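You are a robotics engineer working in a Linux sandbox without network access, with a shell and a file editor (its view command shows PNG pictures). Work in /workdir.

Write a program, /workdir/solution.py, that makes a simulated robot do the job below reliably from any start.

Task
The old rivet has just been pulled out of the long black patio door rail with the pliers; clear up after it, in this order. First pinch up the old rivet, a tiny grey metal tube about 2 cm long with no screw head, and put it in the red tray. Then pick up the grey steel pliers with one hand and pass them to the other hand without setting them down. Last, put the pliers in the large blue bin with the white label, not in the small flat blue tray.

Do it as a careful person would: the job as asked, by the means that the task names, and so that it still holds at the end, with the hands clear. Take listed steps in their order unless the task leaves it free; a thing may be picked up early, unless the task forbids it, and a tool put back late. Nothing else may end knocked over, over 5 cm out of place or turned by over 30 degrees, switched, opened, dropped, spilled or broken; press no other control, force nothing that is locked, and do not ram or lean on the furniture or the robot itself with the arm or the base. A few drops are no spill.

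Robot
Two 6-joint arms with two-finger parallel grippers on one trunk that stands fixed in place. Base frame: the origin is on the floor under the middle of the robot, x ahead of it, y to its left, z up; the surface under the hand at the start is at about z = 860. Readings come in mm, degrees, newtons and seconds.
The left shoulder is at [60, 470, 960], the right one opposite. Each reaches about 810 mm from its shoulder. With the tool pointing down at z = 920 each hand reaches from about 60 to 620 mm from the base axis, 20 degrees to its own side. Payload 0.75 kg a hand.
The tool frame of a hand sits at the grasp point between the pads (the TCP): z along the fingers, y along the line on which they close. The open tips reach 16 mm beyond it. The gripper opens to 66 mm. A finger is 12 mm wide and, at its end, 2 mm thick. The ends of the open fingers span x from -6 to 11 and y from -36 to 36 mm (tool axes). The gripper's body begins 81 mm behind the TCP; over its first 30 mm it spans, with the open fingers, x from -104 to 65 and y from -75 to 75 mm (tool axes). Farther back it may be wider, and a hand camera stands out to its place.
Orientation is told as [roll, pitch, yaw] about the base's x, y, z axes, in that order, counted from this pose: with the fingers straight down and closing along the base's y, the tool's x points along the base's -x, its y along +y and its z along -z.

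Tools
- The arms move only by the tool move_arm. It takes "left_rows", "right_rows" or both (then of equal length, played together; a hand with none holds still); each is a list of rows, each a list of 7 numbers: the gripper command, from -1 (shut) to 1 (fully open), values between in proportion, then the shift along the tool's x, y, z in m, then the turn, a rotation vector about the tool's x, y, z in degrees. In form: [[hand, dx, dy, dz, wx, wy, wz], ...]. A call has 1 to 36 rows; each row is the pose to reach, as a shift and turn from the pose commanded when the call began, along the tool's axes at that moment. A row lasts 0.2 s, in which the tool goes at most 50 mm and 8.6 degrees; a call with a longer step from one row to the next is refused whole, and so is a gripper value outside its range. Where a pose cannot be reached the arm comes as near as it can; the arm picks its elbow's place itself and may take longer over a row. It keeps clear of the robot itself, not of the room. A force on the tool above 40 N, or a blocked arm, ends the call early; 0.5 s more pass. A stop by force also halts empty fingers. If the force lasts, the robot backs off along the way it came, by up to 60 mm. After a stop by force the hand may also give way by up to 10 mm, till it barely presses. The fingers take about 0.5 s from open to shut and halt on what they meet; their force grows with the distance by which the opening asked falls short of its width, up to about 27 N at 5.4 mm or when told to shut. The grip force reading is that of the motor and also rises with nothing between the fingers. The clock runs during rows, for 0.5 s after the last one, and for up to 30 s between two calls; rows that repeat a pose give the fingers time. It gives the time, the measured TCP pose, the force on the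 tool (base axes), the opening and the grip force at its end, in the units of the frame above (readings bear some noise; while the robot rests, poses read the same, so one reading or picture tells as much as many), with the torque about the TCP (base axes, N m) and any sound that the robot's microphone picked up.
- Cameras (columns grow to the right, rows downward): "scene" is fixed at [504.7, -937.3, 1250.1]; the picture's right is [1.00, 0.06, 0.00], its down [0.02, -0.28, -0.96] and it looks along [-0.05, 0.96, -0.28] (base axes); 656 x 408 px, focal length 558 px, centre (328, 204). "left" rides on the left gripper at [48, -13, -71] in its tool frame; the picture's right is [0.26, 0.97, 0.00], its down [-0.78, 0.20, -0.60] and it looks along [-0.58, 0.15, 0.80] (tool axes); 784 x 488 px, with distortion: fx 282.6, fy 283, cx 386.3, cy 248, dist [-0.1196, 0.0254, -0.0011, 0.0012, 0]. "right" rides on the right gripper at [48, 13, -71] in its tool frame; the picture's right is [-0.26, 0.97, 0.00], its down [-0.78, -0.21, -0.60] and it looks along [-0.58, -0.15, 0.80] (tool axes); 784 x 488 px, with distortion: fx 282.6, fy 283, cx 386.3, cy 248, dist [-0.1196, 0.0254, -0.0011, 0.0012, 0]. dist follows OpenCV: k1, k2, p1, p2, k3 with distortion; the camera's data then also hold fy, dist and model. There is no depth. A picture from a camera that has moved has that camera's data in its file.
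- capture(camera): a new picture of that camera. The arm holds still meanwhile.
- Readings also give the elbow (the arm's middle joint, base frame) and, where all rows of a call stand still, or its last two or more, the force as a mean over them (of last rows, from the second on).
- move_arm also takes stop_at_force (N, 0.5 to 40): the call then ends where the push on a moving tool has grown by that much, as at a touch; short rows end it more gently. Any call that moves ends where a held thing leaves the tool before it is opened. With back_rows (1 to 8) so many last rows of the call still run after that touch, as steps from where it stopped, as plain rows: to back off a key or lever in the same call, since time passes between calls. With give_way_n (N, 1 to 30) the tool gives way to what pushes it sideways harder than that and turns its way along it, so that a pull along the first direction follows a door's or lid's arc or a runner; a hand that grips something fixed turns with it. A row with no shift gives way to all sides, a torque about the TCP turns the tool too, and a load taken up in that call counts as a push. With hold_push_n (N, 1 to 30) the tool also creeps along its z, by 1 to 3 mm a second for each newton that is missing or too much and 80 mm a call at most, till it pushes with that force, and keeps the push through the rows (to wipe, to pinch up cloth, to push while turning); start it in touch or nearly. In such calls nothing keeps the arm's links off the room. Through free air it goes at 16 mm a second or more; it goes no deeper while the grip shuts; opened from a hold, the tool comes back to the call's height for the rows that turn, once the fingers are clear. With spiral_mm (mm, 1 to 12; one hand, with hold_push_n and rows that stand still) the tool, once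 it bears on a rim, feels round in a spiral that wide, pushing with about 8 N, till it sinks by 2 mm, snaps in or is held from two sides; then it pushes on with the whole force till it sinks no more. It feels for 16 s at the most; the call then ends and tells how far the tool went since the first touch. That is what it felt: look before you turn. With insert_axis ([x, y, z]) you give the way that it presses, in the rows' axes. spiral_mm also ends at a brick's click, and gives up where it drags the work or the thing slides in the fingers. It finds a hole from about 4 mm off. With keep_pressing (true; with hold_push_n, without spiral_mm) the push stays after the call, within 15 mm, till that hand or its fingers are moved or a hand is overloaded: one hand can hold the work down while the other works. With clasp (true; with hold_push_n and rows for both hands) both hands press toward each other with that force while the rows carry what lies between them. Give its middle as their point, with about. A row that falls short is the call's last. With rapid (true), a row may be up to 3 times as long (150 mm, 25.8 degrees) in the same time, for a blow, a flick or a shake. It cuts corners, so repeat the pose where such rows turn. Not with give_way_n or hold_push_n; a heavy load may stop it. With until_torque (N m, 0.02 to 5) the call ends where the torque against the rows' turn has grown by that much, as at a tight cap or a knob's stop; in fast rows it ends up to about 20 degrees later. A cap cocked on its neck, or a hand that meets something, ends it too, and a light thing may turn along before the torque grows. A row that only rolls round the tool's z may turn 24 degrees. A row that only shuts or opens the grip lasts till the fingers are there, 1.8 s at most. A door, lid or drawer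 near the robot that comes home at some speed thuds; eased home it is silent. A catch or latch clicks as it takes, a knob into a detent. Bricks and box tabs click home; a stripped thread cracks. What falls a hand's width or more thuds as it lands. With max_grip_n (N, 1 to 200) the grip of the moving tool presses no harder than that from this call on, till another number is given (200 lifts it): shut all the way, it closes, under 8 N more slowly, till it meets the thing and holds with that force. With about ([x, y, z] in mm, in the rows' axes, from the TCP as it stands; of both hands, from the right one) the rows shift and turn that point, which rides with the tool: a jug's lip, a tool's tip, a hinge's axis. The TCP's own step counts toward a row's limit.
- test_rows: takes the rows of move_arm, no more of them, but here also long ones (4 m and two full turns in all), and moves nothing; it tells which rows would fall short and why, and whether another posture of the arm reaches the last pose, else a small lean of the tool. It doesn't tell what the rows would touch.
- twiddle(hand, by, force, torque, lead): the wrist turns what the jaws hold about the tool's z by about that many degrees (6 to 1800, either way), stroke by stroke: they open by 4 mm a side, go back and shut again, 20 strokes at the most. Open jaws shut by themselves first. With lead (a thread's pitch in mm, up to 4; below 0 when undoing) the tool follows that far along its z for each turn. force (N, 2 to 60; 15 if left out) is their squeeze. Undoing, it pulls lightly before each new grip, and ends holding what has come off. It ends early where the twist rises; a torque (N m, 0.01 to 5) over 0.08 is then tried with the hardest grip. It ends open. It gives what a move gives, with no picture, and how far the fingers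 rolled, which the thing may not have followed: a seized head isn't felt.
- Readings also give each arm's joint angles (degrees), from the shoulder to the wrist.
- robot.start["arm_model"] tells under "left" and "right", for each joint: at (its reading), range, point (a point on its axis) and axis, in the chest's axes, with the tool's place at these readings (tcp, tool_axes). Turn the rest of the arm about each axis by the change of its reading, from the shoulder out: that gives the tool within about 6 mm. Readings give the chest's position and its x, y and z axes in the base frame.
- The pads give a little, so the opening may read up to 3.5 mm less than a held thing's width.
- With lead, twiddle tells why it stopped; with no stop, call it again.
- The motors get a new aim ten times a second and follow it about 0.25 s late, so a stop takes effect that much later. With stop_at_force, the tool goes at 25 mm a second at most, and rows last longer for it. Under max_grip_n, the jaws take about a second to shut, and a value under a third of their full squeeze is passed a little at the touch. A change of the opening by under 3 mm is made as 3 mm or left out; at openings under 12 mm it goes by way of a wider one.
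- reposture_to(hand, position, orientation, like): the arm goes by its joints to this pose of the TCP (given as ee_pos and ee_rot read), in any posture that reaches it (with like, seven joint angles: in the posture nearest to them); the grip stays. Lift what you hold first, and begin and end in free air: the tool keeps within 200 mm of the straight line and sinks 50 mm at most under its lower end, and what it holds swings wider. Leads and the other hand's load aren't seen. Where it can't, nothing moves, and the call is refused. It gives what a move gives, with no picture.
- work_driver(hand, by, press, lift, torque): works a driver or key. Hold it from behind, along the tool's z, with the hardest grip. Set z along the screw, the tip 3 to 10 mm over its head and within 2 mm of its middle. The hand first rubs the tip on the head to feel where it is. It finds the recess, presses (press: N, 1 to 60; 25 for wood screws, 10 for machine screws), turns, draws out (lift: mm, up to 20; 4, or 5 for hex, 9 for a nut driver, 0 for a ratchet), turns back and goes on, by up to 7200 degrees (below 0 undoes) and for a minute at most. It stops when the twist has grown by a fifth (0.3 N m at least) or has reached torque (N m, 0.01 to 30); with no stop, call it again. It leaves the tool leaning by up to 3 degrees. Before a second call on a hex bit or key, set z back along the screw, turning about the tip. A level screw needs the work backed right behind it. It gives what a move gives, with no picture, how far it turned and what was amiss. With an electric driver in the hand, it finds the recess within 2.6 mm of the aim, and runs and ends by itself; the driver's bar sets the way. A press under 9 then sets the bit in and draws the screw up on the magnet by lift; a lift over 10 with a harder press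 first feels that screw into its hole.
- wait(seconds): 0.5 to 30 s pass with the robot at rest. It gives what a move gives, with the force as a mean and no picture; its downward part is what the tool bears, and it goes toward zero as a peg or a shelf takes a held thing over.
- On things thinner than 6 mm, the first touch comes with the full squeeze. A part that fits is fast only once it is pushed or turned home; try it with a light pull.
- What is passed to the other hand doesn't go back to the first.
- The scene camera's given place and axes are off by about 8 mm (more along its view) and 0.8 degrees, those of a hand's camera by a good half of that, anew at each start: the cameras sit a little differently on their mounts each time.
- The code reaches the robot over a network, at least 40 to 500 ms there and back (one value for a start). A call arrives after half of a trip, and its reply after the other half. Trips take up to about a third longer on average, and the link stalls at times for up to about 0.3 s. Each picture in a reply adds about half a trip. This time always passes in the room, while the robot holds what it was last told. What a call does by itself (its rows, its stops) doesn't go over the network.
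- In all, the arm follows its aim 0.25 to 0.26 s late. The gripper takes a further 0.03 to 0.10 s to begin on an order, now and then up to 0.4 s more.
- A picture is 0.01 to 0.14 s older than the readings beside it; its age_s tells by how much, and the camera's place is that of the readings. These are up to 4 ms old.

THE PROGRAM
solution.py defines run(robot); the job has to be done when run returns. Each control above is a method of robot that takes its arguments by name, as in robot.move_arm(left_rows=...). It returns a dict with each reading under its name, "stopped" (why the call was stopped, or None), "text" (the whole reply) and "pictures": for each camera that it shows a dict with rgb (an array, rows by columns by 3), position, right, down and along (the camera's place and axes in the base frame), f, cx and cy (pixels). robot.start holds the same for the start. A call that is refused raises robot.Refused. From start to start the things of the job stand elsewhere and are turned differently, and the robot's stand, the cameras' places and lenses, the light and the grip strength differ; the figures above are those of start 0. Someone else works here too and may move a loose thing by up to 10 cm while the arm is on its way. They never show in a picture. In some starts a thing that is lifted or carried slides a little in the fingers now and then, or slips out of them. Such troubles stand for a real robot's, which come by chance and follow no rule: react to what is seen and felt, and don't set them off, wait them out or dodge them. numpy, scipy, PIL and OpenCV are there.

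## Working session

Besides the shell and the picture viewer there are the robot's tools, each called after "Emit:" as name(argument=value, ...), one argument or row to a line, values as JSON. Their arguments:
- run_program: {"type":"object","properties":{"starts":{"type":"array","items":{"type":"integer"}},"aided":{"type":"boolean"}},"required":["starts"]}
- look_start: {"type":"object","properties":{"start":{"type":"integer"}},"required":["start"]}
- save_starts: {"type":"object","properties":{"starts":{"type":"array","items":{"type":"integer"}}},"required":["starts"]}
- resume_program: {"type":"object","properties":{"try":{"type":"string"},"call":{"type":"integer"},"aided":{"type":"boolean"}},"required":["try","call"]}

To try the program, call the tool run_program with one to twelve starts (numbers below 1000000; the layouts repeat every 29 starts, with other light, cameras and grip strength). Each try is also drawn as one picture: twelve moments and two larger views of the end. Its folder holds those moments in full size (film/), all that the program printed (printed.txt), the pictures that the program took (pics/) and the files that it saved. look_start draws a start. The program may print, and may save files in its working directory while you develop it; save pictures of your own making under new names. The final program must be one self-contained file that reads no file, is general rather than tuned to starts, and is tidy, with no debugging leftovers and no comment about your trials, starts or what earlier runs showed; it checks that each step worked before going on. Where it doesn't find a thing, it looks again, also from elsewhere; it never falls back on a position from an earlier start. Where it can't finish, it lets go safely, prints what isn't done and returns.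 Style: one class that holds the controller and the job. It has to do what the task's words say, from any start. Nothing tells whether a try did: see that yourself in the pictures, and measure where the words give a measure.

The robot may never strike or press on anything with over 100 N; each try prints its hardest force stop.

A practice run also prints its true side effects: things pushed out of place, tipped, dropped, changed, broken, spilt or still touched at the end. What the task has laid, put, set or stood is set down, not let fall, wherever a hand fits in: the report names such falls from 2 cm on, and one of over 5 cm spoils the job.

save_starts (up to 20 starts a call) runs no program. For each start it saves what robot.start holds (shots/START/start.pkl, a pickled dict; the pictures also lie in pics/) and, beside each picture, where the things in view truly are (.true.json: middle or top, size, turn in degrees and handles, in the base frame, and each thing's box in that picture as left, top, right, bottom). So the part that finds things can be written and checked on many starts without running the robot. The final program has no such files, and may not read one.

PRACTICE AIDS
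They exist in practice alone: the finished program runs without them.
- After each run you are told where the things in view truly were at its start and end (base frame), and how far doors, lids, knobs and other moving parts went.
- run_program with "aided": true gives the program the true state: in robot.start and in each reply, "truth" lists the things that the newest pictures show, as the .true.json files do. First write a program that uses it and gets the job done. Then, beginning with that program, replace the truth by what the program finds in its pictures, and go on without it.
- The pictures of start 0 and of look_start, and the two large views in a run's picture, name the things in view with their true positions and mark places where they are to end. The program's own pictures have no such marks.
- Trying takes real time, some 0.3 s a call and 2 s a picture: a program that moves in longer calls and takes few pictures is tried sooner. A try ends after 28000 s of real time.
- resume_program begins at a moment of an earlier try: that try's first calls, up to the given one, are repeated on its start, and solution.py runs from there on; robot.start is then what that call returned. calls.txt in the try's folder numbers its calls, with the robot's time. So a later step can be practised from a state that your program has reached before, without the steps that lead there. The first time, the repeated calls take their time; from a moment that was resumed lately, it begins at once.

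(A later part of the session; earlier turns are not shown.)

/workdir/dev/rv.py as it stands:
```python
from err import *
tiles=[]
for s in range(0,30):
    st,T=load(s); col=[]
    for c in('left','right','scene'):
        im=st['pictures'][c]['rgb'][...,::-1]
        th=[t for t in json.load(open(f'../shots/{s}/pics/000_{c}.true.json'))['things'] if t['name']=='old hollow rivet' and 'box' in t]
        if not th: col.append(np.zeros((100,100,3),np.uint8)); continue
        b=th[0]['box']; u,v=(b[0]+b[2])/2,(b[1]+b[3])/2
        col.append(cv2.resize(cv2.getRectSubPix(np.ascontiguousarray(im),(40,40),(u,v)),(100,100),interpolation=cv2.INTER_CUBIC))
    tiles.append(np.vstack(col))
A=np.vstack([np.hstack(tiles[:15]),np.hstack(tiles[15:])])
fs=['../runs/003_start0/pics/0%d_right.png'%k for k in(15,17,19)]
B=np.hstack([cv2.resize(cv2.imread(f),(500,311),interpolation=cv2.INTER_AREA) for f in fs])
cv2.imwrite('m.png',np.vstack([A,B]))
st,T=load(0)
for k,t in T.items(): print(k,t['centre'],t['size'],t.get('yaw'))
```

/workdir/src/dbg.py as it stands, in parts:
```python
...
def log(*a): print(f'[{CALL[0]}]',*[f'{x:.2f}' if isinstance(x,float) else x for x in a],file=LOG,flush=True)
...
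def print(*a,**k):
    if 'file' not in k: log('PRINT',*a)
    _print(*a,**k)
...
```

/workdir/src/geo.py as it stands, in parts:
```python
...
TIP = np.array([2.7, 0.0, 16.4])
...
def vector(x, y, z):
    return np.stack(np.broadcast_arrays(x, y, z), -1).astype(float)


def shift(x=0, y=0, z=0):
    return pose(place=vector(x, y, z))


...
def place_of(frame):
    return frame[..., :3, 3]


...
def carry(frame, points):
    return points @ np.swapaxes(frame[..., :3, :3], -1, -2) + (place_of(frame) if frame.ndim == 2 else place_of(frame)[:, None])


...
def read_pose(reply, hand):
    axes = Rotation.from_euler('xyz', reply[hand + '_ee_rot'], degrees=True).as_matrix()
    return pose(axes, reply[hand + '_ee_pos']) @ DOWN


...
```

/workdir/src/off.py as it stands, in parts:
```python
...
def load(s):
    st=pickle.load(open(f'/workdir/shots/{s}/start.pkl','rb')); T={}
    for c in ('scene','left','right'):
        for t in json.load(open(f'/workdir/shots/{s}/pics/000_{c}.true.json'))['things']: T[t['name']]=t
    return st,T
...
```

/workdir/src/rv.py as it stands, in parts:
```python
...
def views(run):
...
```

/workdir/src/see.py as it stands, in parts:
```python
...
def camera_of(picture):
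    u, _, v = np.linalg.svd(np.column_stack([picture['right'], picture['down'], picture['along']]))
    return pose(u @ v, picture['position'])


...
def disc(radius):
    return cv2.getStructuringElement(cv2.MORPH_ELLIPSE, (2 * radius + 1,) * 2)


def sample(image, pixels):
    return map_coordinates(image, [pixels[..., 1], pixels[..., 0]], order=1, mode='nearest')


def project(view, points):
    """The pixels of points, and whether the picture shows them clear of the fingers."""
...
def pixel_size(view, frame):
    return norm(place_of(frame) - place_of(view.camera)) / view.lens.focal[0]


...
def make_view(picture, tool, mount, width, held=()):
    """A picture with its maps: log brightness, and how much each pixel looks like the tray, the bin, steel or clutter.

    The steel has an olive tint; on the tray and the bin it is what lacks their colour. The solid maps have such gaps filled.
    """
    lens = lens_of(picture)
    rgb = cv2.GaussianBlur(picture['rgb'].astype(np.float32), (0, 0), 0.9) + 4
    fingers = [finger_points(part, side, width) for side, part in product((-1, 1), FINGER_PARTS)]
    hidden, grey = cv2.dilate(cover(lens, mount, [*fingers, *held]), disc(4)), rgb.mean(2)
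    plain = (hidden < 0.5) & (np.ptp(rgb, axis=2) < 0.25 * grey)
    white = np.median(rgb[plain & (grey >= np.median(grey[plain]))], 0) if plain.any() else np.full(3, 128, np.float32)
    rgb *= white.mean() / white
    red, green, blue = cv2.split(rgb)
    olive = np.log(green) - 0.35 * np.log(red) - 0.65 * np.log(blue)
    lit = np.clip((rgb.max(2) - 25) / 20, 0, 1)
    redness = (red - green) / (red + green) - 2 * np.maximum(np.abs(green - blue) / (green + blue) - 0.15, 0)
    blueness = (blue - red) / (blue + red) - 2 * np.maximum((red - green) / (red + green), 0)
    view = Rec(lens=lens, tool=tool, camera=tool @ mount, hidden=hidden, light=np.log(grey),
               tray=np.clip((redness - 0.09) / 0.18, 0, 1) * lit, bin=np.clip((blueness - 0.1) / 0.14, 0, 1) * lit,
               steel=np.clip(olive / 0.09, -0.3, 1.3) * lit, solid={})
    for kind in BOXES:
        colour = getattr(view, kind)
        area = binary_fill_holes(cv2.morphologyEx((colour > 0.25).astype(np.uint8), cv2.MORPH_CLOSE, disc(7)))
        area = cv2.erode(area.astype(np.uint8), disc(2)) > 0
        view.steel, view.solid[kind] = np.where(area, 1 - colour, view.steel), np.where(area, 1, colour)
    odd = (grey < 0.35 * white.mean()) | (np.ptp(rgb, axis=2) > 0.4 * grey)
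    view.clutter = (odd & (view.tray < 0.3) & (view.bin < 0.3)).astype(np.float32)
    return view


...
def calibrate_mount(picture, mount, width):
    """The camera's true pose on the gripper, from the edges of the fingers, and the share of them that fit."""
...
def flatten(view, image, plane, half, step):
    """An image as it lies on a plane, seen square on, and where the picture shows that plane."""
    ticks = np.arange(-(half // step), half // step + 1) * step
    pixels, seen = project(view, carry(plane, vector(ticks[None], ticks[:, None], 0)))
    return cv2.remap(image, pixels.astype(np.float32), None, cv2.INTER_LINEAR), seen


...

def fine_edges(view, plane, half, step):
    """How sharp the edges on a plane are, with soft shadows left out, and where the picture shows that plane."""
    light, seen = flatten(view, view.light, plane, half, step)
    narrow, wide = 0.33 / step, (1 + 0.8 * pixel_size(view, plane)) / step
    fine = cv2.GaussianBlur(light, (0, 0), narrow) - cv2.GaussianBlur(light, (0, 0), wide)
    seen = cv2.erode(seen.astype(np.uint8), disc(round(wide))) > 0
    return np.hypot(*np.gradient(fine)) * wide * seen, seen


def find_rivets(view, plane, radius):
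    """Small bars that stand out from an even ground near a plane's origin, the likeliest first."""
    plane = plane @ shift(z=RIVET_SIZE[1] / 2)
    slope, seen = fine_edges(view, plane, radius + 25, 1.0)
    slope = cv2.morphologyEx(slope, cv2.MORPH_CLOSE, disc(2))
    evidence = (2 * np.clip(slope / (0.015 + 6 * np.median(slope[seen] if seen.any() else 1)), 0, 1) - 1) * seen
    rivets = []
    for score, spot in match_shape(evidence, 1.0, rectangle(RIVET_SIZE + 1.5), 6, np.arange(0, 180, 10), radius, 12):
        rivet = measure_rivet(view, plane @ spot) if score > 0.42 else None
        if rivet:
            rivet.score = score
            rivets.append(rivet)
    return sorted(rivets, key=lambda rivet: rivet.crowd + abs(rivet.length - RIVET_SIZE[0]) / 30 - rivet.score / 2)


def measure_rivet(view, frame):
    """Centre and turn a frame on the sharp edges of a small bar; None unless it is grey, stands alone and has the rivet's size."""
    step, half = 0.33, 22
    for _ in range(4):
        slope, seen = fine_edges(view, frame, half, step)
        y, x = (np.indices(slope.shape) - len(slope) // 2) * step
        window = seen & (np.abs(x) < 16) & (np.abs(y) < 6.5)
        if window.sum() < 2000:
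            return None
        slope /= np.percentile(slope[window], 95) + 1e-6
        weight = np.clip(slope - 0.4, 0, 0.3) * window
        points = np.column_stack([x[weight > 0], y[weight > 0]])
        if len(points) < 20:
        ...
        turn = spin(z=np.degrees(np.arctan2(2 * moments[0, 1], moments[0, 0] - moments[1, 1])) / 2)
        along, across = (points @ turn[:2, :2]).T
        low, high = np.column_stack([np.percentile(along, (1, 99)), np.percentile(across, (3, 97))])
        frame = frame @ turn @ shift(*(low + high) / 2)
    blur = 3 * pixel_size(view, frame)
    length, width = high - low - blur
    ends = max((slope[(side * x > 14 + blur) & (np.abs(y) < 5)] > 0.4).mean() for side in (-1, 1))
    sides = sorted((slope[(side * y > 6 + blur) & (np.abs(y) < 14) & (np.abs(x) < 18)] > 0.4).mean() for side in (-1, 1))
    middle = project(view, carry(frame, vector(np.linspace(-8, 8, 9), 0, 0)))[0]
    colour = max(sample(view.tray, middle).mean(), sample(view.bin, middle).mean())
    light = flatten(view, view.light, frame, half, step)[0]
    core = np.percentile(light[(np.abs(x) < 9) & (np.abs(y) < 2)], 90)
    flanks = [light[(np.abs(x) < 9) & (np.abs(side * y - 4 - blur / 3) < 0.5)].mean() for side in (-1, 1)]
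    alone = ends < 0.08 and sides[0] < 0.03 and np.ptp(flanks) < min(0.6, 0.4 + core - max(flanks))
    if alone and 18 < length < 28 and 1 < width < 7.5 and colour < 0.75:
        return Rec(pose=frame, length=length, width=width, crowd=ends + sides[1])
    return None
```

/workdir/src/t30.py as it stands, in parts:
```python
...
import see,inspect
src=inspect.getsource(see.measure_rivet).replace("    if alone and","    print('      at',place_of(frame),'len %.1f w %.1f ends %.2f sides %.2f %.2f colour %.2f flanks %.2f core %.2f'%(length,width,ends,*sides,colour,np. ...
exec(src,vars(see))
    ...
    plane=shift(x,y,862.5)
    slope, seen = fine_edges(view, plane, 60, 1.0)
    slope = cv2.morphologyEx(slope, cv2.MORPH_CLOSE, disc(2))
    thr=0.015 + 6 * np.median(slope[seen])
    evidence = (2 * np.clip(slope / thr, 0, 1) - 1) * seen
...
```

View /workdir/src/m.png

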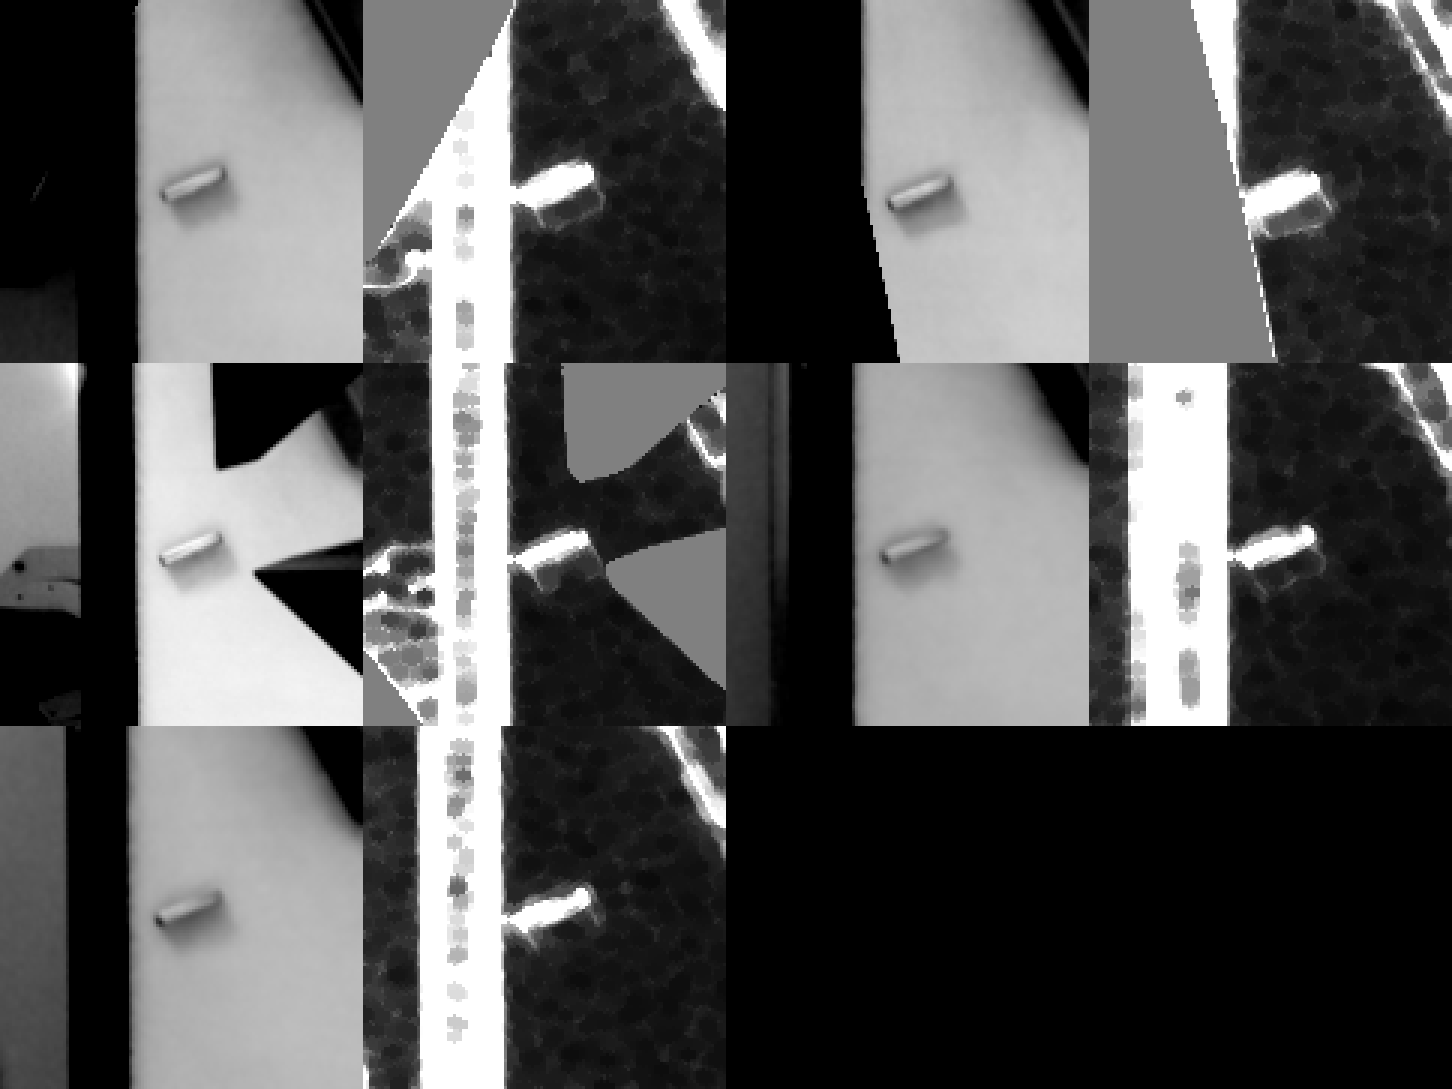

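```bash
cd /workdir/src; cp see.py see_v5.py; cat > t31.py <<'E'
# rivet regression: all non-pliers views of runs with known rivet place (from truth or args) + start pictures
from rv import *
from off import load
from multiprocessing import Pool
import importlib,re
S=importlib.import_module(sys.argv[1])
def jobs():
    J=[]
    for a in ['009_start7','009_start19','009_start17','009_start0','015_start13','015_start9','015_start5','015_start6','015_start11','015_start14']:
        for v in views(a):
            if v.get('truth') is None or len(v.get('held',())) or (a=='015_start9' and v['call']>130): continue
            aim=v['camera'][:3,2]
            if aim[2]>-0.3: continue
            c=np.array(v['truth'].get('old hollow rivet',{'centre':[0,0,0.]})['centre']); t=carry(v['tool'],TIP)
            J.append((f"{a} {v['call']}",v['picture'],v['tool'],v['mount'],v['width'],c,shift(t[0],t[1],860)))
    for a in range(29):
        st,T=load(a); c=np.array(T.get('old hollow rivet',{'centre':[0,0,0.]})['centre'])
        for h in('right','left'):
            p=st['pictures'][h]; tool=read_pose(st,h); nom=inv(tool)@camera_of(p); m,q=calibrate_mount(p,nom,st[h+'_grip_width'])
            J.append((f'{a} {h}',p,tool,m,st[h+'_grip_width'],c,shift(450,0,860)))
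    return J
def one(i):
    n,p,tool,m,w,c,sp=J[i]; view=S.make_view(p,tool,m,w)
    rs=S.find_rivets(view,sp,260); sh=project(view,c[None])[1][0] and abs(c[2]-862)<2 and norm(c[:2]-sp[:2,3])<230
    rs=[r for r in rs if sample(view.bin,project(view,carry(r.pose,vector(0,[-8,8],0)))[0]).mean()<0.5]
    return dict(i=i,n=n,shown=sh,d=norm(c-place_of(view.camera)),rs=rs,err=[norm(place_of(r.pose)-c) for r in rs])
if __name__=='__main__':
    import os
    if not os.path.exists('rj.pkl'): pickle.dump(jobs(),open('rj.pkl','wb'))
    J=pickle.load(open('rj.pkl','rb')); cv2.setNumThreads(1)
    R=Pool(2).map(one,range(len(J))); pickle.dump(R,open(f'rr_{sys.argv[1]}.pkl','wb'))
    hit=lambda r: any(e<(32 if r['d']>180 else 18) for e in r['err'])
    print('views',len(R),'shown',sum(r['shown'] for r in R),'hit',sum(r['shown'] and hit(r) for r in R))
    print('missed:',[f"{r['n']}/{r['d']:.0f}" for r in R if r['shown'] and not hit(r)])
    print('false:',[f"{r['n']}:{place_of(x.pose)[0]:.0f},{place_of(x.pose)[1]:.0f} s{x.score:.2f} {x.length:.0f}x{x.width:.0f} c{x.crowd:.2f}" for r in R for x,e in zip(r['rs'],r['err']) if e>40])
E
python3 - <<'E'
s=open('see.py').read()
a=s.index("def fine_edges("); b=s.index("def find_rivets(")
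s=s[:a]+'''def fine_edges(view, plane, half, step):
    """The sharp edges of small things on a plane, where the picture shows that plane, and its brightness without and with them."""
    light, seen = flatten(view, view.light, plane, half, step)
    light = np.clip(np.round(70 * (light - 2)), 0, 255)
    ground = cv2.medianBlur(light.astype(np.uint8), int(6 / step) * 2 + 1).astype(np.float32)
    narrow, wide = 0.33 / step, (1 + 0.8 * pixel_size(view, plane)) / step
    fine = (cv2.GaussianBlur(light - ground, (0, 0), narrow) - cv2.GaussianBlur(light - ground, (0, 0), wide)) / 70
    seen = cv2.erode(seen.astype(np.uint8), disc(round(wide))) > 0
    return np.hypot(*np.gradient(fine)) * wide * seen, seen, ground / 70, light / 70


'''+s[b:]
s=s.replace("slope, seen = fine_edges(view, plane, radius + 25, 1.0)","slope, seen, _, _ = fine_edges(view, plane, radius + 25, 1.0)")
s=s.replace("        slope, seen = fine_edges(view, frame, half, step)","        slope, seen, ground, light = fine_edges(view, frame, half, step)")
s=s.replace("    light = flatten(view, view.light, frame, half, step)[0]\n    core","    core")
s=s.replace("""    alone = ends < 0.08 and""","""    even = np.ptp(ground[(np.abs(x) < length / 2 + 3) & (np.abs(y) < 0.5)]) < 0.5
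    alone = even and ends < 0.08 and""")
open('see.py','w').write(s)
E
time python3 t31.py see_v5; time python3 t31.py see
```

```text
views 276 shown 159 hit 124
missed: ['015_start13 20/240', '015_start13 25/154', '015_start13 28/248', '015_start13 30/249', '015_start13 32/236', '015_start13 38/272', '015_start13 40/275', '015_start13 42/233', '015_start13 48/272', '015_start13 60/226', '015_start13 63/345', '015_start13 66/295', '015_start9 35/250', '015_start9 42/164', '015_start9 46/249', '015_start9 111/122', '015_start9 120/247', '015_start9 128/247', '015_start5 0/366', '015_start6 0/343', '015_start11 0/349', '015_start14 0/369', '2 left/350', '4 right/363', '5 right/366', '6 right/343', '8 right/418', '11 left/349', '14 left/369', '15 left/352', '18 left/353', '20 left/363', '21 right/374', '26 left/350', '27 left/353']
false: ['015_start13 42:301,-60 s0.43 28x5 c0.01', '015_start9 7:395,130 s0.43 28x4 c0.07', '015_start11 20:585,-130 s0.46 20x7 c0.42']
views 276 shown 159 hit 111
missed: ['009_start17 0/382', '009_start0 0/361', '009_start0 0/430', '015_start13 20/240', '015_start13 25/154', '015_start13 28/248', '015_start13 30/249', '015_start13 32/236', '015_start13 38/272', '015_start13 40/275', '015_start13 42/233', '015_start13 48/272', '015_start13 60/226', '015_start13 63/345', '015_start13 66/295', '015_start9 0/394', '015_start9 35/250', '015_start9 37/253', '015_start9 42/164', '015_start9 46/249', '015_start9 48/244', '015_start9 51/157', '015_start9 56/129', '015_start9 120/247', '015_start9 128/247', '015_start5 0/366', '015_start6 0/343', '015_start11 0/349', '015_start14 0/369', '015_start14 9/118', '2 left/350', '4 right/363', '4 left/386', '5 right/366', '6 right/343', '8 right/418', '9 right/394', '10 left/350', '11 left/349', '14 left/369',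 '15 left/352', '17 left/382', '18 left/353', '20 left/363', '21 right/374', '23 left/394', '26 left/350', '27 left/353']
false: ['009_start7 3:308,-62 s0.49 28x3 c0.01', '009_start19 3:296,-44 s0.50 28x6 c0.02', '009_start19 12:312,-32 s0.49 27x7 c0.01', '009_start19 20:308,-31 s0.45 28x7 c0.02', '009_start19 74:305,-31 s0.43 28x7 c0.03', '009_start17 0:219,-39 s0.51 26x6 c0.06', '009_start0 0:245,-158 s0.53 19x6 c0.00', '009_start0 30:676,204 s0.43 22x6 c0.40', '009_start0 80:670,214 s0.42 19x6 c0.32', '009_start0 82:474,-199 s0.49 24x2 c0.01', '015_start13 3:303,-56 s0.42 28x6 c0.01', '015_start13 71:714,231 s0.48 27x6 c0.36', '0 right:245,-158 s0.50 19x6 c0.00', '0 left:214,42 s0.49 26x6 c0.01', '7 left:246,16 s0.47 26x5 c0.06', '9 right:241,-141 s0.50 26x5 c0.08', '13 right:228,-85 s0.47 26x6 c0.00', '16 left:218,65 s0.43 26x6 c0.02', '17 right:218,-39 s0.49 26x6 c0.01', '22 left:217,-4 s0.52 26x5 c0.06']
real	1m28.445s
user	2m29.046s
sys	0m7.391s

real	1m21.328s
user	2m11.559s
sys	0m27.674s
```

```bash
cd /workdir/src; sed -i 's/slope, seen = fine_edges(view, plane, 60, 1.0)/slope, seen = fine_edges(view, plane, 60, 1.0)[:2]/' t30.py; python3 t30.py 015_start13 20,25,28,30 372,-86; cp m.png m1.png; python3 t30.py 015_start9 35,37,42,51 423,-172; python3 -c "
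import cv2,numpy as np
cv2.imwrite('m.png',np.vstack([cv2.imread('m1.png'),cv2.imread('m.png')]))"
```

```text
20 score 0.61 thr 0.110 px 0.85
      at [376.  -85.  862.5] len 21.9 w 3.4 ends 0.61 sides 0.00 0.09 colour 0.00 flanks 0.24 core 0.18
25 score 0.55 thr 0.119 px 0.54
      at [375.2 -84.5 862.5] len 21.8 w 4.3 ends 0.65 sides 0.00 0.10 colour 0.00 flanks 0.35 core 0.17
28 score 0.53 thr 0.110 px 0.88
      at [374.3 -85.1 862.5] len 22.4 w 3.3 ends 0.43 sides 0.00 0.02 colour 0.00 flanks 0.17 core 0.10
30 score 0.51 thr 0.107 px 0.88
      at [374.5 -85.4 862.5] len 22.8 w 4.0 ends 0.52 sides 0.00 0.03 colour 0.00 flanks 0.27 core 0.11
35 score 0.49 thr 0.103 px 0.89
      at [ 397.6 -186.9  862.5] len 28.5 w 6.7 ends 0.77 sides 0.00 0.00 colour 1.00 flanks 0.49 core -0.01
37 score 0.56 thr 0.105 px 0.90
      at [ 424.1 -174.1  862.5] len 22.7 w 4.2 ends 0.00 sides 0.00 0.11 colour 0.00 flanks 0.59 core 0.27
42 score 0.49 thr 0.095 px 0.58
      at [ 421.8 -175.4  862.5] len 25.3 w 8.5 ends 0.00 sides 0.00 0.00 colour 0.01 flanks 0.82 core 0.08
51 score 0.64 thr 0.097 px 0.56
      at [ 422.9 -170.2  862.5] len 22.7 w 4.3 ends 0.00 sides 0.00 0.02 colour 0.00 flanks 0.49 core 0.48
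```

View /workdir/src/m.png

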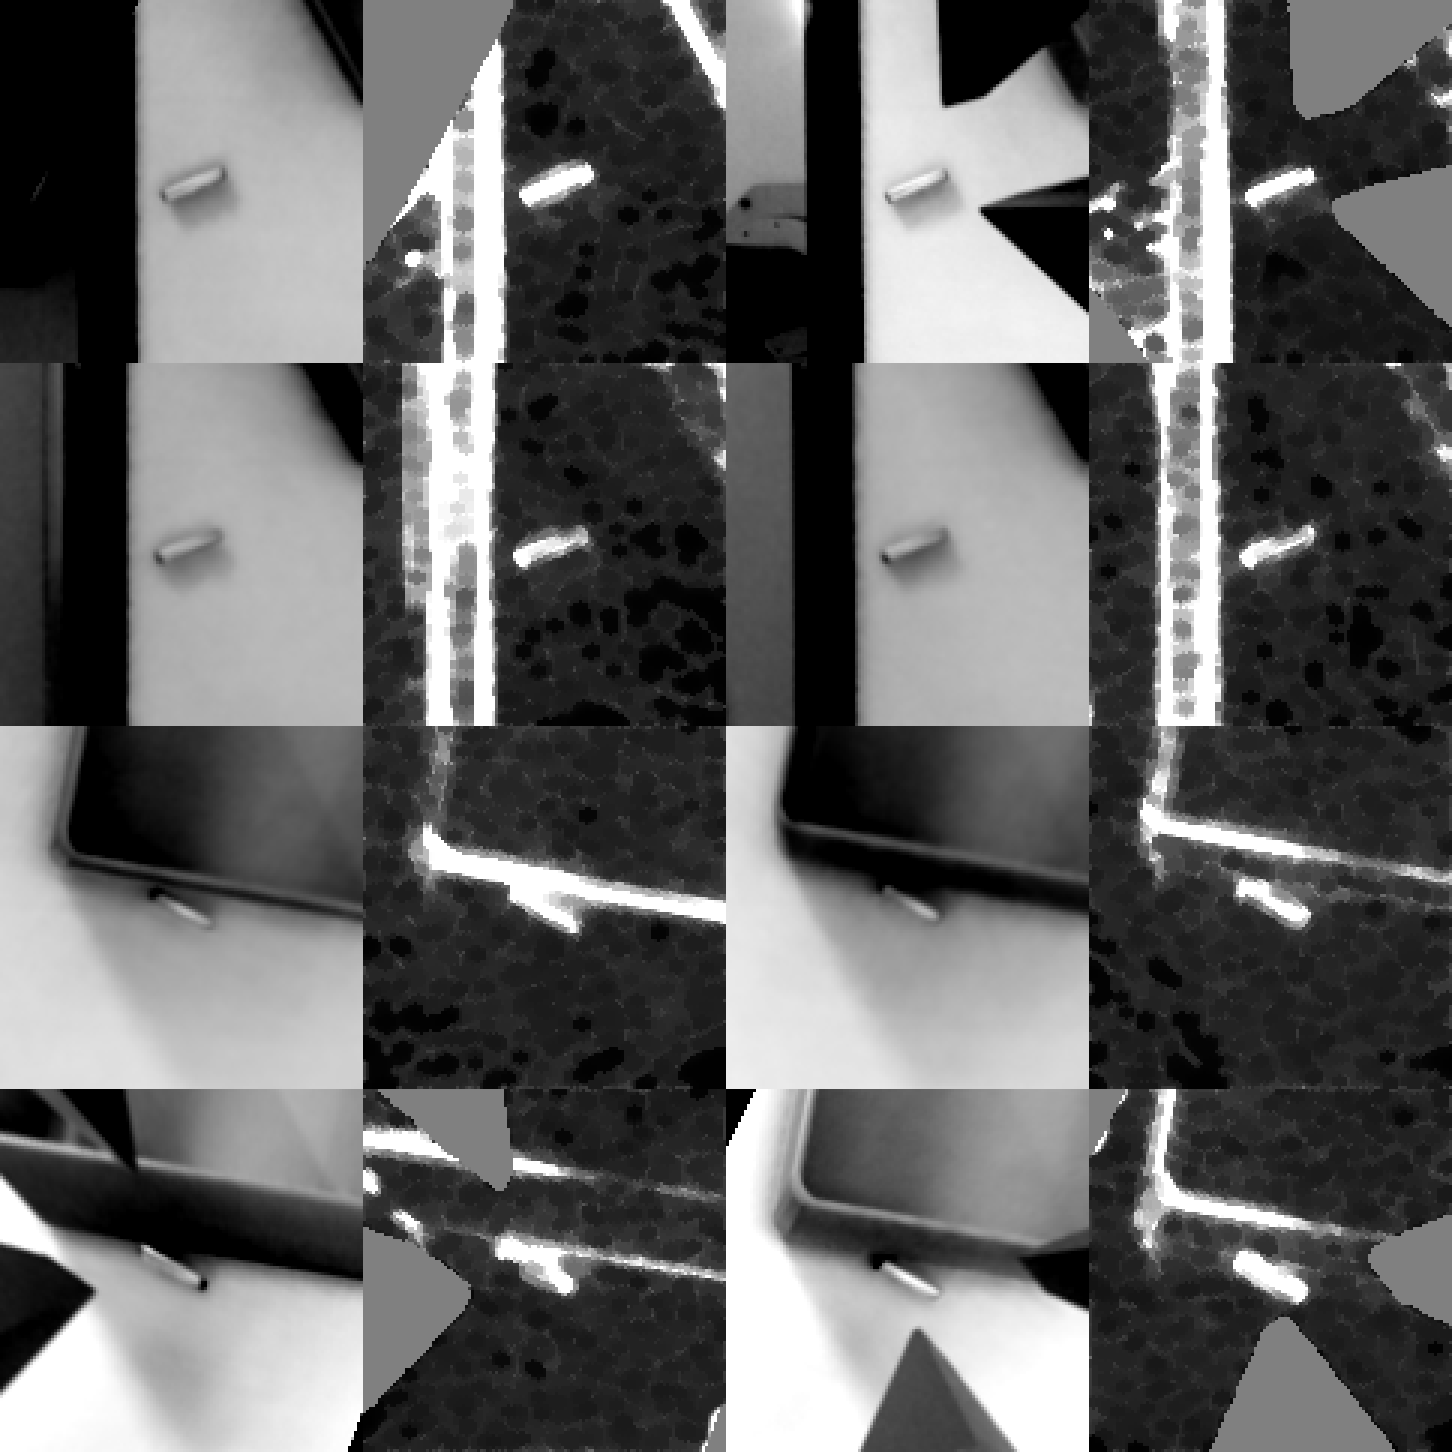

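```bash
cd /workdir/src; python3 - <<'E'
s=open('see.py').read()
s=s.replace("hidden=hidden, light=np.log(grey),","hidden=hidden, light=np.log(grey / white.mean()),")
a=s.index("def fine_edges("); b=s.index("def find_rivets(")
s=s[:a]+'''def fine_edges(view, plane, half, step):
    """The sharp edges of small things on a plane, where the picture shows it lit, and its brightness without and with them."""
    light, seen = flatten(view, view.light, plane, half, step)
    ground = cv2.medianBlur(np.clip(100 * light + 200.5, 0, 255).astype(np.uint8), int(6 / step) * 2 + 1) / np.float32(100) - 2
    narrow, wide = 0.33 / step, (1 + 0.8 * pixel_size(view, plane)) / step
    fine = cv2.GaussianBlur(light - ground, (0, 0), narrow) - cv2.GaussianBlur(light - ground, (0, 0), wide)
    seen = cv2.erode((seen & (ground > -1.4)).astype(np.uint8), disc(round(wide))) > 0
    return np.hypot(*np.gradient(fine)) * wide * seen, seen, ground, light


'''+s[b:]
s=s.replace("(0.015 + 6 * np.median","(0.015 + 5 * np.median")
old=s[s.index("    middle = project(view, carry(frame, vector(np.linspace(-8, 8, 9)"):s.index("    core = np.percentile")]
new='''    pixels = project(view, carry(frame, vector(np.linspace(-1, 1, 11) * (length / 2 + 3), 0, 0)))[0]
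    colour = sample(np.maximum(view.tray, view.bin), pixels)
    steps = np.abs(ground[len(x) // 2, len(x) // 2 + np.array([-45, 45])] - ground[len(x) // 2, len(x) // 2])
'''
s=s.replace(old,new)
s=s.replace("""    even = np.ptp(ground[(np.abs(x) < length / 2 + 3) & (np.abs(y) < 0.5)]) < 0.5
""","""    even = ((steps < 0.5) | (colour[[0, -1]] > 0.3)).all()
""").replace("and colour < 0.75:","and colour[2:-2].mean() < 0.75:")
open('see.py','w').write(s)
s=open('t30.py').read().replace("*sides,colour,","*sides,colour[2:-2].mean(),").replace("6 * np.median","5 * np.median"); open('t30.py','w').write(s)
E
time python3 t31.py see
```

```text
views 276 shown 159 hit 123
missed: ['015_start13 20/240', '015_start13 25/154', '015_start13 28/248', '015_start13 30/249', '015_start13 32/236', '015_start13 38/272', '015_start13 40/275', '015_start13 42/233', '015_start13 48/272', '015_start13 60/226', '015_start13 63/345', '015_start13 66/295', '015_start9 35/250', '015_start9 42/164', '015_start9 46/249', '015_start9 51/157', '015_start9 120/247', '015_start9 128/247', '015_start5 0/366', '015_start6 0/343', '015_start11 0/349', '015_start14 0/369', '015_start14 9/118', '2 left/350', '4 right/363', '5 right/366', '6 right/343', '8 right/418', '11 left/349', '14 left/369', '15 left/352', '18 left/353', '20 left/363', '21 right/374', '26 left/350', '27 left/353']
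false: ['009_start7 3:308,-63 s0.45 28x3 c0.02', '009_start7 66:451,139 s0.42 23x7 c0.00', '009_start19 3:296,-44 s0.43 27x6 c0.03', '009_start19 12:312,-33 s0.43 26x5 c0.03', '009_start19 20:309,-32 s0.42 28x7 c0.04', '009_start17 16:649,-102 s0.43 26x7 c0.01', '009_start17 177:586,-261 s0.45 26x7 c0.13', '009_start17 215:688,-295 s0.49 27x6 c0.06', '009_start0 0:245,-158 s0.45 20x5 c0.00', '009_start0 80:670,214 s0.44 19x6 c0.31', '015_start13 0:222,67 s0.48 27x6 c0.08', '015_start13 0:229,-86 s0.51 26x5 c0.00', '015_start13 3:304,-62 s0.44 28x4 c0.03', '015_start13 32:302,-63 s0.47 28x3 c0.03', '015_start13 42:303,-65 s0.45 27x5 c0.02', '015_start13 53:706,229 s0.43 18x6 c0.28', '015_start9 3:255,-65 s0.45 18x6 c0.02', '015_start9 7:394,130 s0.43 24x3 c0.00', '015_start6 3:269,-69 s0.43 24x6 c0.10', '015_start11 0:207,36 s0.44 24x5 c0.00', '015_start11 20:584,-129 s0.45 23x7 c0.32', '7 left:246,17 s0.44 27x5 c0.06', '20 right:234,-125 s0.45 27x4 c0.01', '20 left:234,55 s0.46 26x6 c0.00', '22 left:217,-4 s0.45 27x5 c0.05', '23 right:221,-70 s0.44 26x7 c0.00', '28 left:230,17 s0.43 27x6 c0.08']
real	1m12.305s
user	2m0.337s
sys	0m21.043s
```

```bash
cd /workdir/src; python3 t30.py 015_start13 20,25,28,30 372,-86; cp m.png m1.png;  python3 t30.py 015_start9 51 423,-172;  python3 t30.py 015_start14 9 370,-30; python3 - <<'E'
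import pickle,numpy as np
from rv import *
R=pickle.load(open('rr_see.pkl','rb'))
T=np.array([(x.score,x.length,x.width,x.crowd,r['d']) for r in R for x,e in zip(r['rs'],r['err']) if e<32])
np.set_printoptions(precision=2)
for lo,hi in((0,180),(180,300),(300,500)):
    t=T[(T[:,4]>lo)&(T[:,4]<=hi)]; print(lo,len(t),np.percentile(t[:,:4],(0,5,50,95,100),axis=0).T.round(2).tolist())
E
```

```text
20 score 0.58 thr 0.064 px 0.85
      at [375.8 -85.6 862.5] len 21.9 w 4.7 ends 0.38 sides 0.00 0.02 colour 0.00 flanks 0.29 core 0.15
25 score 0.57 thr 0.067 px 0.54
      at [375.2 -84.5 862.5] len 21.8 w 4.3 ends 0.27 sides 0.00 0.01 colour 0.00 flanks 0.35 core 0.17
28 score 0.63 thr 0.063 px 0.88
      at [374.3 -85.1 862.5] len 22.4 w 3.3 ends 0.44 sides 0.00 0.01 colour 0.00 flanks 0.17 core 0.11
30 score 0.58 thr 0.061 px 0.88
      at [374.5 -85.5 862.5] len 22.8 w 3.6 ends 0.49 sides 0.00 0.00 colour 0.00 flanks 0.27 core 0.11
51 score 0.56 thr 0.064 px 0.56
      at [ 422.9 -170.2  862.5] len 22.7 w 4.3 ends 0.00 sides 0.00 0.02 colour 0.00 flanks 0.49 core 0.48
9 score 0.55 thr 0.055 px 0.42
      at [373.1 -33.8 862.5] len 24.1 w 6.0 ends 0.00 sides 0.00 0.00 colour 0.00 flanks 0.02 core 0.58
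0 54 [[0.44, 0.49, 0.58, 0.65, 0.65], [22.05, 22.69, 23.73, 24.91, 25.86], [3.01, 3.09, 3.47, 5.15, 5.6], [0.0, 0.0, 0.0, 0.01, 0.08]]
180 46 [[0.44, 0.46, 0.64, 0.67, 0.68], [19.46, 20.56, 22.47, 23.81, 26.87], [2.51, 2.58, 3.21, 5.21, 6.55], [0.0, 0.0, 0.0, 0.21, 0.44]]
300 35 [[0.42, 0.55, 0.61, 0.66, 0.66], [18.94, 19.91, 21.96, 23.04, 23.18], [1.63, 1.96, 2.85, 4.09, 7.05], [0.0, 0.0, 0.0, 0.0, 0.0]]
```

View /workdir/src/m1.png

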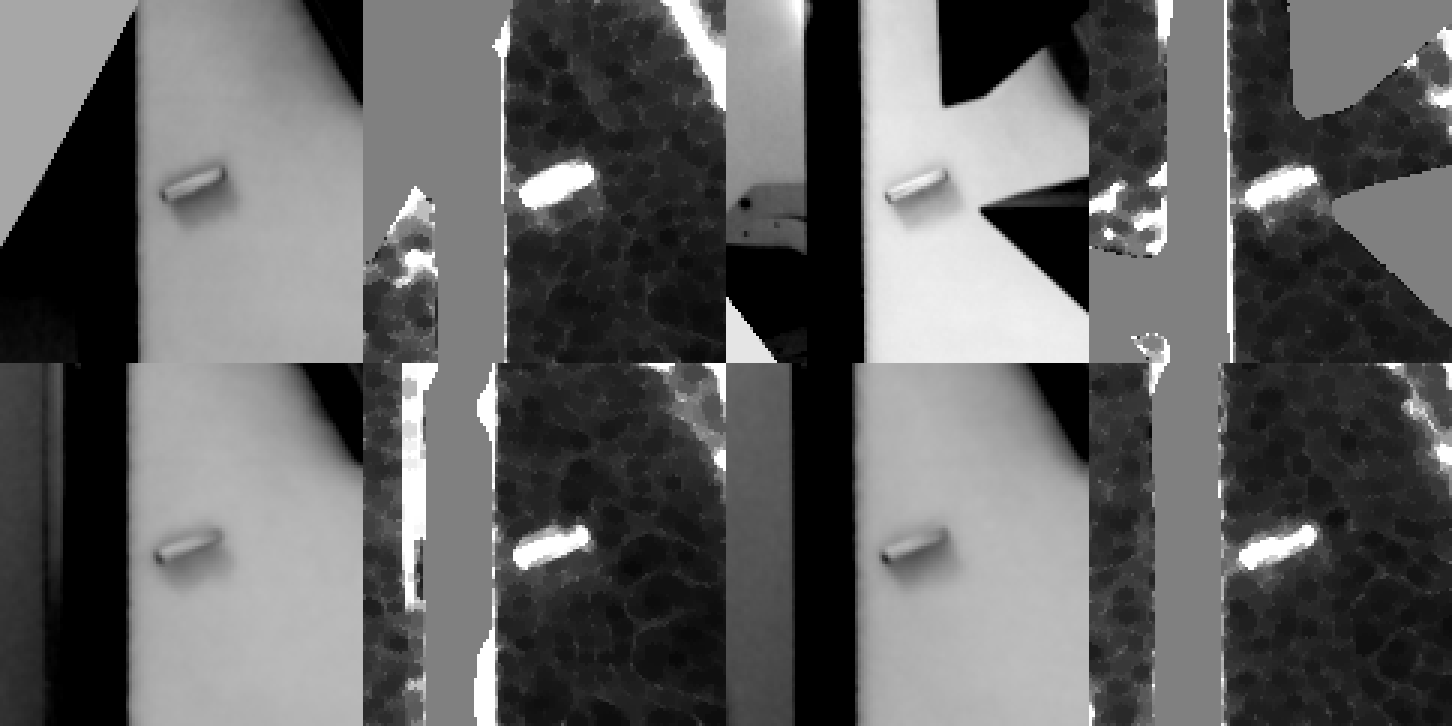

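```bash
cd /workdir/src; python3 - <<'E'
s=open('see.py').read()
old=s[s.index("    fine = cv2.GaussianBlur(light - ground"):s.index("    return np.hypot(*np.gradient(fine))")]
new='''    rest = (light - ground) * cv2.erode((ground > -1.2).astype(np.uint8), disc(round(2 / step)))
    fine = cv2.GaussianBlur(rest, (0, 0), narrow) - cv2.GaussianBlur(rest, (0, 0), wide)
    seen = cv2.erode(seen.astype(np.uint8), disc(round(wide))) > 0
'''
s=s.replace(old,new)
s=s.replace("    pixels = project(view, carry(frame, vector(np.linspace(-1, 1, 11) * (length / 2 + 3), 0, 0)))[0]","    pixels, shown = project(view, carry(frame, vector(np.linspace(-15, 15, 11), 0, 0)))")
s=s.replace("((steps < 0.5) | (colour[[0, -1]] > 0.3)).all()","((steps < 0.6) | (colour > 0.3)[[0, -1]] | ~shown[[0, -1]]).all()")
s=s.replace("crowd=ends + sides[1])","crowd=ends + sides[1], g=ground[len(x)//2,len(x)//2], ev=(np.abs(ground-ground[len(x)//2,len(x)//2])<0.35)[seen].mean(), core=core-max(flanks))")
open('see.py','w').write(s)
s=open('t31.py').read().replace('c{x.crowd:.2f}"','c{x.crowd:.2f} g{x.g:.1f} e{x.ev:.2f} k{x.core:.2f}"')
s+='''    T=np.array([(x.score,x.length,x.width,x.crowd,x.g,x.ev,x.core,r['d']) for r in R for x,e in zip(r['rs'],r['err']) if e<32])
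    for lo,hi in((0,180),(180,300),(300,500)):
        t=T[(T[:,-1]>lo)&(T[:,-1]<=hi)]; print(lo,len(t),np.percentile(t[:,:-1],(0,5,50,95,100),axis=0).T.round(2).tolist())
'''
open('t31.py','w').write(s)
E
time python3 t31.py see
```

```text
views 276 shown 159 hit 123
missed: ['015_start13 20/240', '015_start13 25/154', '015_start13 28/248', '015_start13 30/249', '015_start13 32/236', '015_start13 38/272', '015_start13 40/275', '015_start13 42/233', '015_start13 48/272', '015_start13 60/226', '015_start13 63/345', '015_start13 66/295', '015_start9 35/250', '015_start9 37/253', '015_start9 42/164', '015_start9 46/249', '015_start9 120/247', '015_start9 128/247', '015_start9 130/248', '015_start5 0/366', '015_start6 0/343', '015_start11 0/349', '015_start14 0/369', '2 left/350', '4 right/363', '5 right/366', '6 right/343', '8 right/418', '11 left/349', '14 left/369', '15 left/352', '18 left/353', '20 left/363', '21 right/374', '26 left/350', '27 left/353']
false: ['009_start7 3:308,-63 s0.42 28x3 c0.01 g-0.9 e1.00 k0.02', '009_start7 16:322,-58 s0.44 19x7 c0.15 g-1.0 e0.69 k0.15', '009_start7 32:327,-95 s0.50 26x2 c0.09 g-0.8 e0.37 k0.01', '009_start7 38:327,-92 s0.50 28x3 c0.02 g-0.9 e0.43 k0.02', '009_start7 38:326,-57 s0.43 27x7 c0.08 g-1.0 e0.58 k0.12', '009_start7 47:328,-94 s0.55 25x2 c0.06 g-0.9 e0.40 k0.00', '009_start7 54:328,-93 s0.50 26x2 c0.06 g-0.8 e0.37 k0.03', '009_start7 60:321,-54 s0.47 24x7 c0.18 g-1.0 e0.71 k0.12', '009_start19 0:372,-333 s0.56 24x5 c0.04 g-0.9 e0.67 k0.34', '009_start19 0:353,-355 s0.51 18x6 c0.32 g-0.9 e0.46 k0.33', '009_start19 12:312,-33 s0.42 26x5 c0.03 g-0.8 e0.81 k-0.20', '009_start17 0:334,-242 s0.53 24x5 c0.03 g-1.0 e0.62 k0.40', '009_start17 16:649,-102 s0.43 26x7 c0.01 g-0.4 e0.75 k-0.07', '009_start17 177:586,-261 s0.60 22x4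 c0.09 g-0.9 e0.61 k0.56', '009_start17 208:674,-240 s0.50 19x6 c0.01 g-0.9 e0.87 k0.06', '009_start17 213:675,-248 s0.52 22x4 c0.07 g-1.0 e0.85 k-0.03', '009_start17 215:688,-297 s0.45 25x5 c0.10 g-1.0 e0.93 k-0.01', '009_start17 215:728,-281 s0.53 20x5 c0.12 g-1.1 e0.57 k0.06', '009_start17 427:84,-146 s0.55 26x7 c0.12 g-1.1 e0.70 k0.31', '009_start0 0:257,325 s0.52 26x4 c0.05 g-0.8 e0.90 k-0.11', '009_start0 0:356,229 s0.49 23x7 c0.21 g-0.8 e0.58 k0.34', '015_start13 0:229,-86 s0.47 26x5 c0.00 g-0.6 e0.90 k0.04', '015_start13 3:304,-62 s0.43 28x4 c0.03 g-0.9 e1.00 k-0.21', '015_start13 32:302,-64 s0.46 28x4 c0.04 g-0.9 e0.83 k-0.20', '015_start13 42:303,-65 s0.44 27x5 c0.02 g-0.9 e0.73 k-0.19', '015_start13 48:401,-354 s0.56 21x7 c0.01 g-0.9 e0.35 k0.46', '015_start13 48:439,-410 s0.46 23x3 c0.00 g-1.0 e0.80 k-0.25', '015_start13 53:706,229 s0.43 18x6 c0.28 g-0.4 e0.62 k0.20', '015_start13 56:556,-406 s0.49 26x7 c0.04 g-0.8 e0.49 k-0.03', '015_start13 63:285,144 s0.43 27x7 c0.02 g-1.0 e0.87 k0.02', '015_start13 63:314,99 s0.43 27x6 c0.02 g-0.8 e0.86 k-0.04', '015_start9 0:213,-153 s0.53 24x2 c0.00 g-1.1 e0.67 k-0.34', '015_start9 97:359,-427 s0.59 27x4 c0.06 g-0.7 e0.39 k1.45', '015_start9 111:375,-413 s0.49 19x6 c0.03 g-0.8 e0.53 k0.21', '015_start5 0:204,-91 s0.46 25x7 c0.04 g-0.9 e0.85 k0.19', '015_start5 0:359,-309 s0.50 23x6 c0.14 g-0.9 e0.53 k0.13', '015_start6 0:342,-417 s0.54 26x7 c0.02 g-0.9 e0.46 k0.53', '015_start11 0:204,-94 s0.50 24x6 c0.01 g-1.0 e1.00 k0.24', '2 left:350,234 s0.48 26x5 c0.24 g-0.7 e0.59 k0.42', '6 right:370,174 s0.49 25x1 c0.11 g-0.8 e0.49 k0.45', '10 left:349,195 s0.47 21x5 c0.09 g-0.7 e0.54 k0.41', '11 right:204,-94 s0.47 25x6 c0.01 g-1.0 e1.00 k0.23', '14 left:402,218 s0.47 19x7 c0.01 g-0.9 e0.46 k0.73', '15 left:352,217 s0.49 18x6 c0.18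 g-0.8 e0.54 k0.41', '20 left:234,55 s0.45 26x6 c0.00 g-0.7 e0.94 k0.01', '22 left:346,169 s0.47 19x6 c0.22 g-0.7 e0.56 k0.48', '23 right:397,227 s0.52 22x4 c0.03 g-0.6 e0.43 k0.43', '26 left:346,225 s0.52 24x6 c0.15 g-0.7 e0.55 k0.31', '28 left:346,165 s0.49 26x5 c0.24 g-0.6 e0.60 k0.30']
0 56 [[0.43, 0.5, 0.57, 0.63, 0.64], [22.05, 22.7, 23.73, 25.03, 25.86], [3.01, 3.09, 3.51, 5.23, 5.67], [0.0, 0.0, 0.0, 0.0, 0.07], [-0.92, -0.71, -0.36, -0.25, -0.13], [0.51, 0.55, 1.0, 1.0, 1.0], [0.06, 0.1, 0.17, 0.51, 0.58]]
180 43 [[0.44, 0.49, 0.63, 0.67, 0.67], [19.46, 20.51, 22.47, 23.77, 24.25], [2.51, 2.58, 3.24, 5.26, 6.55], [0.0, 0.0, 0.0, 0.24, 0.44], [-1.03, -0.96, -0.22, -0.16, -0.15], [0.53, 0.76, 1.0, 1.0, 1.0], [0.0, 0.03, 0.12, 0.83, 0.92]]
300 34 [[0.5, 0.57, 0.6, 0.65, 0.65], [18.94, 19.86, 21.96, 23.04, 23.18], [1.63, 1.95, 2.81, 3.71, 7.05], [0.0, 0.0, 0.0, 0.0, 0.0], [-0.66, -0.36, -0.15, -0.09, -0.06], [0.98, 1.0, 1.0, 1.0, 1.0], [-0.09, -0.08, 0.01, 0.26, 0.56]]
real	1m17.679s
user	2m7.795s
sys	0m23.431s
```

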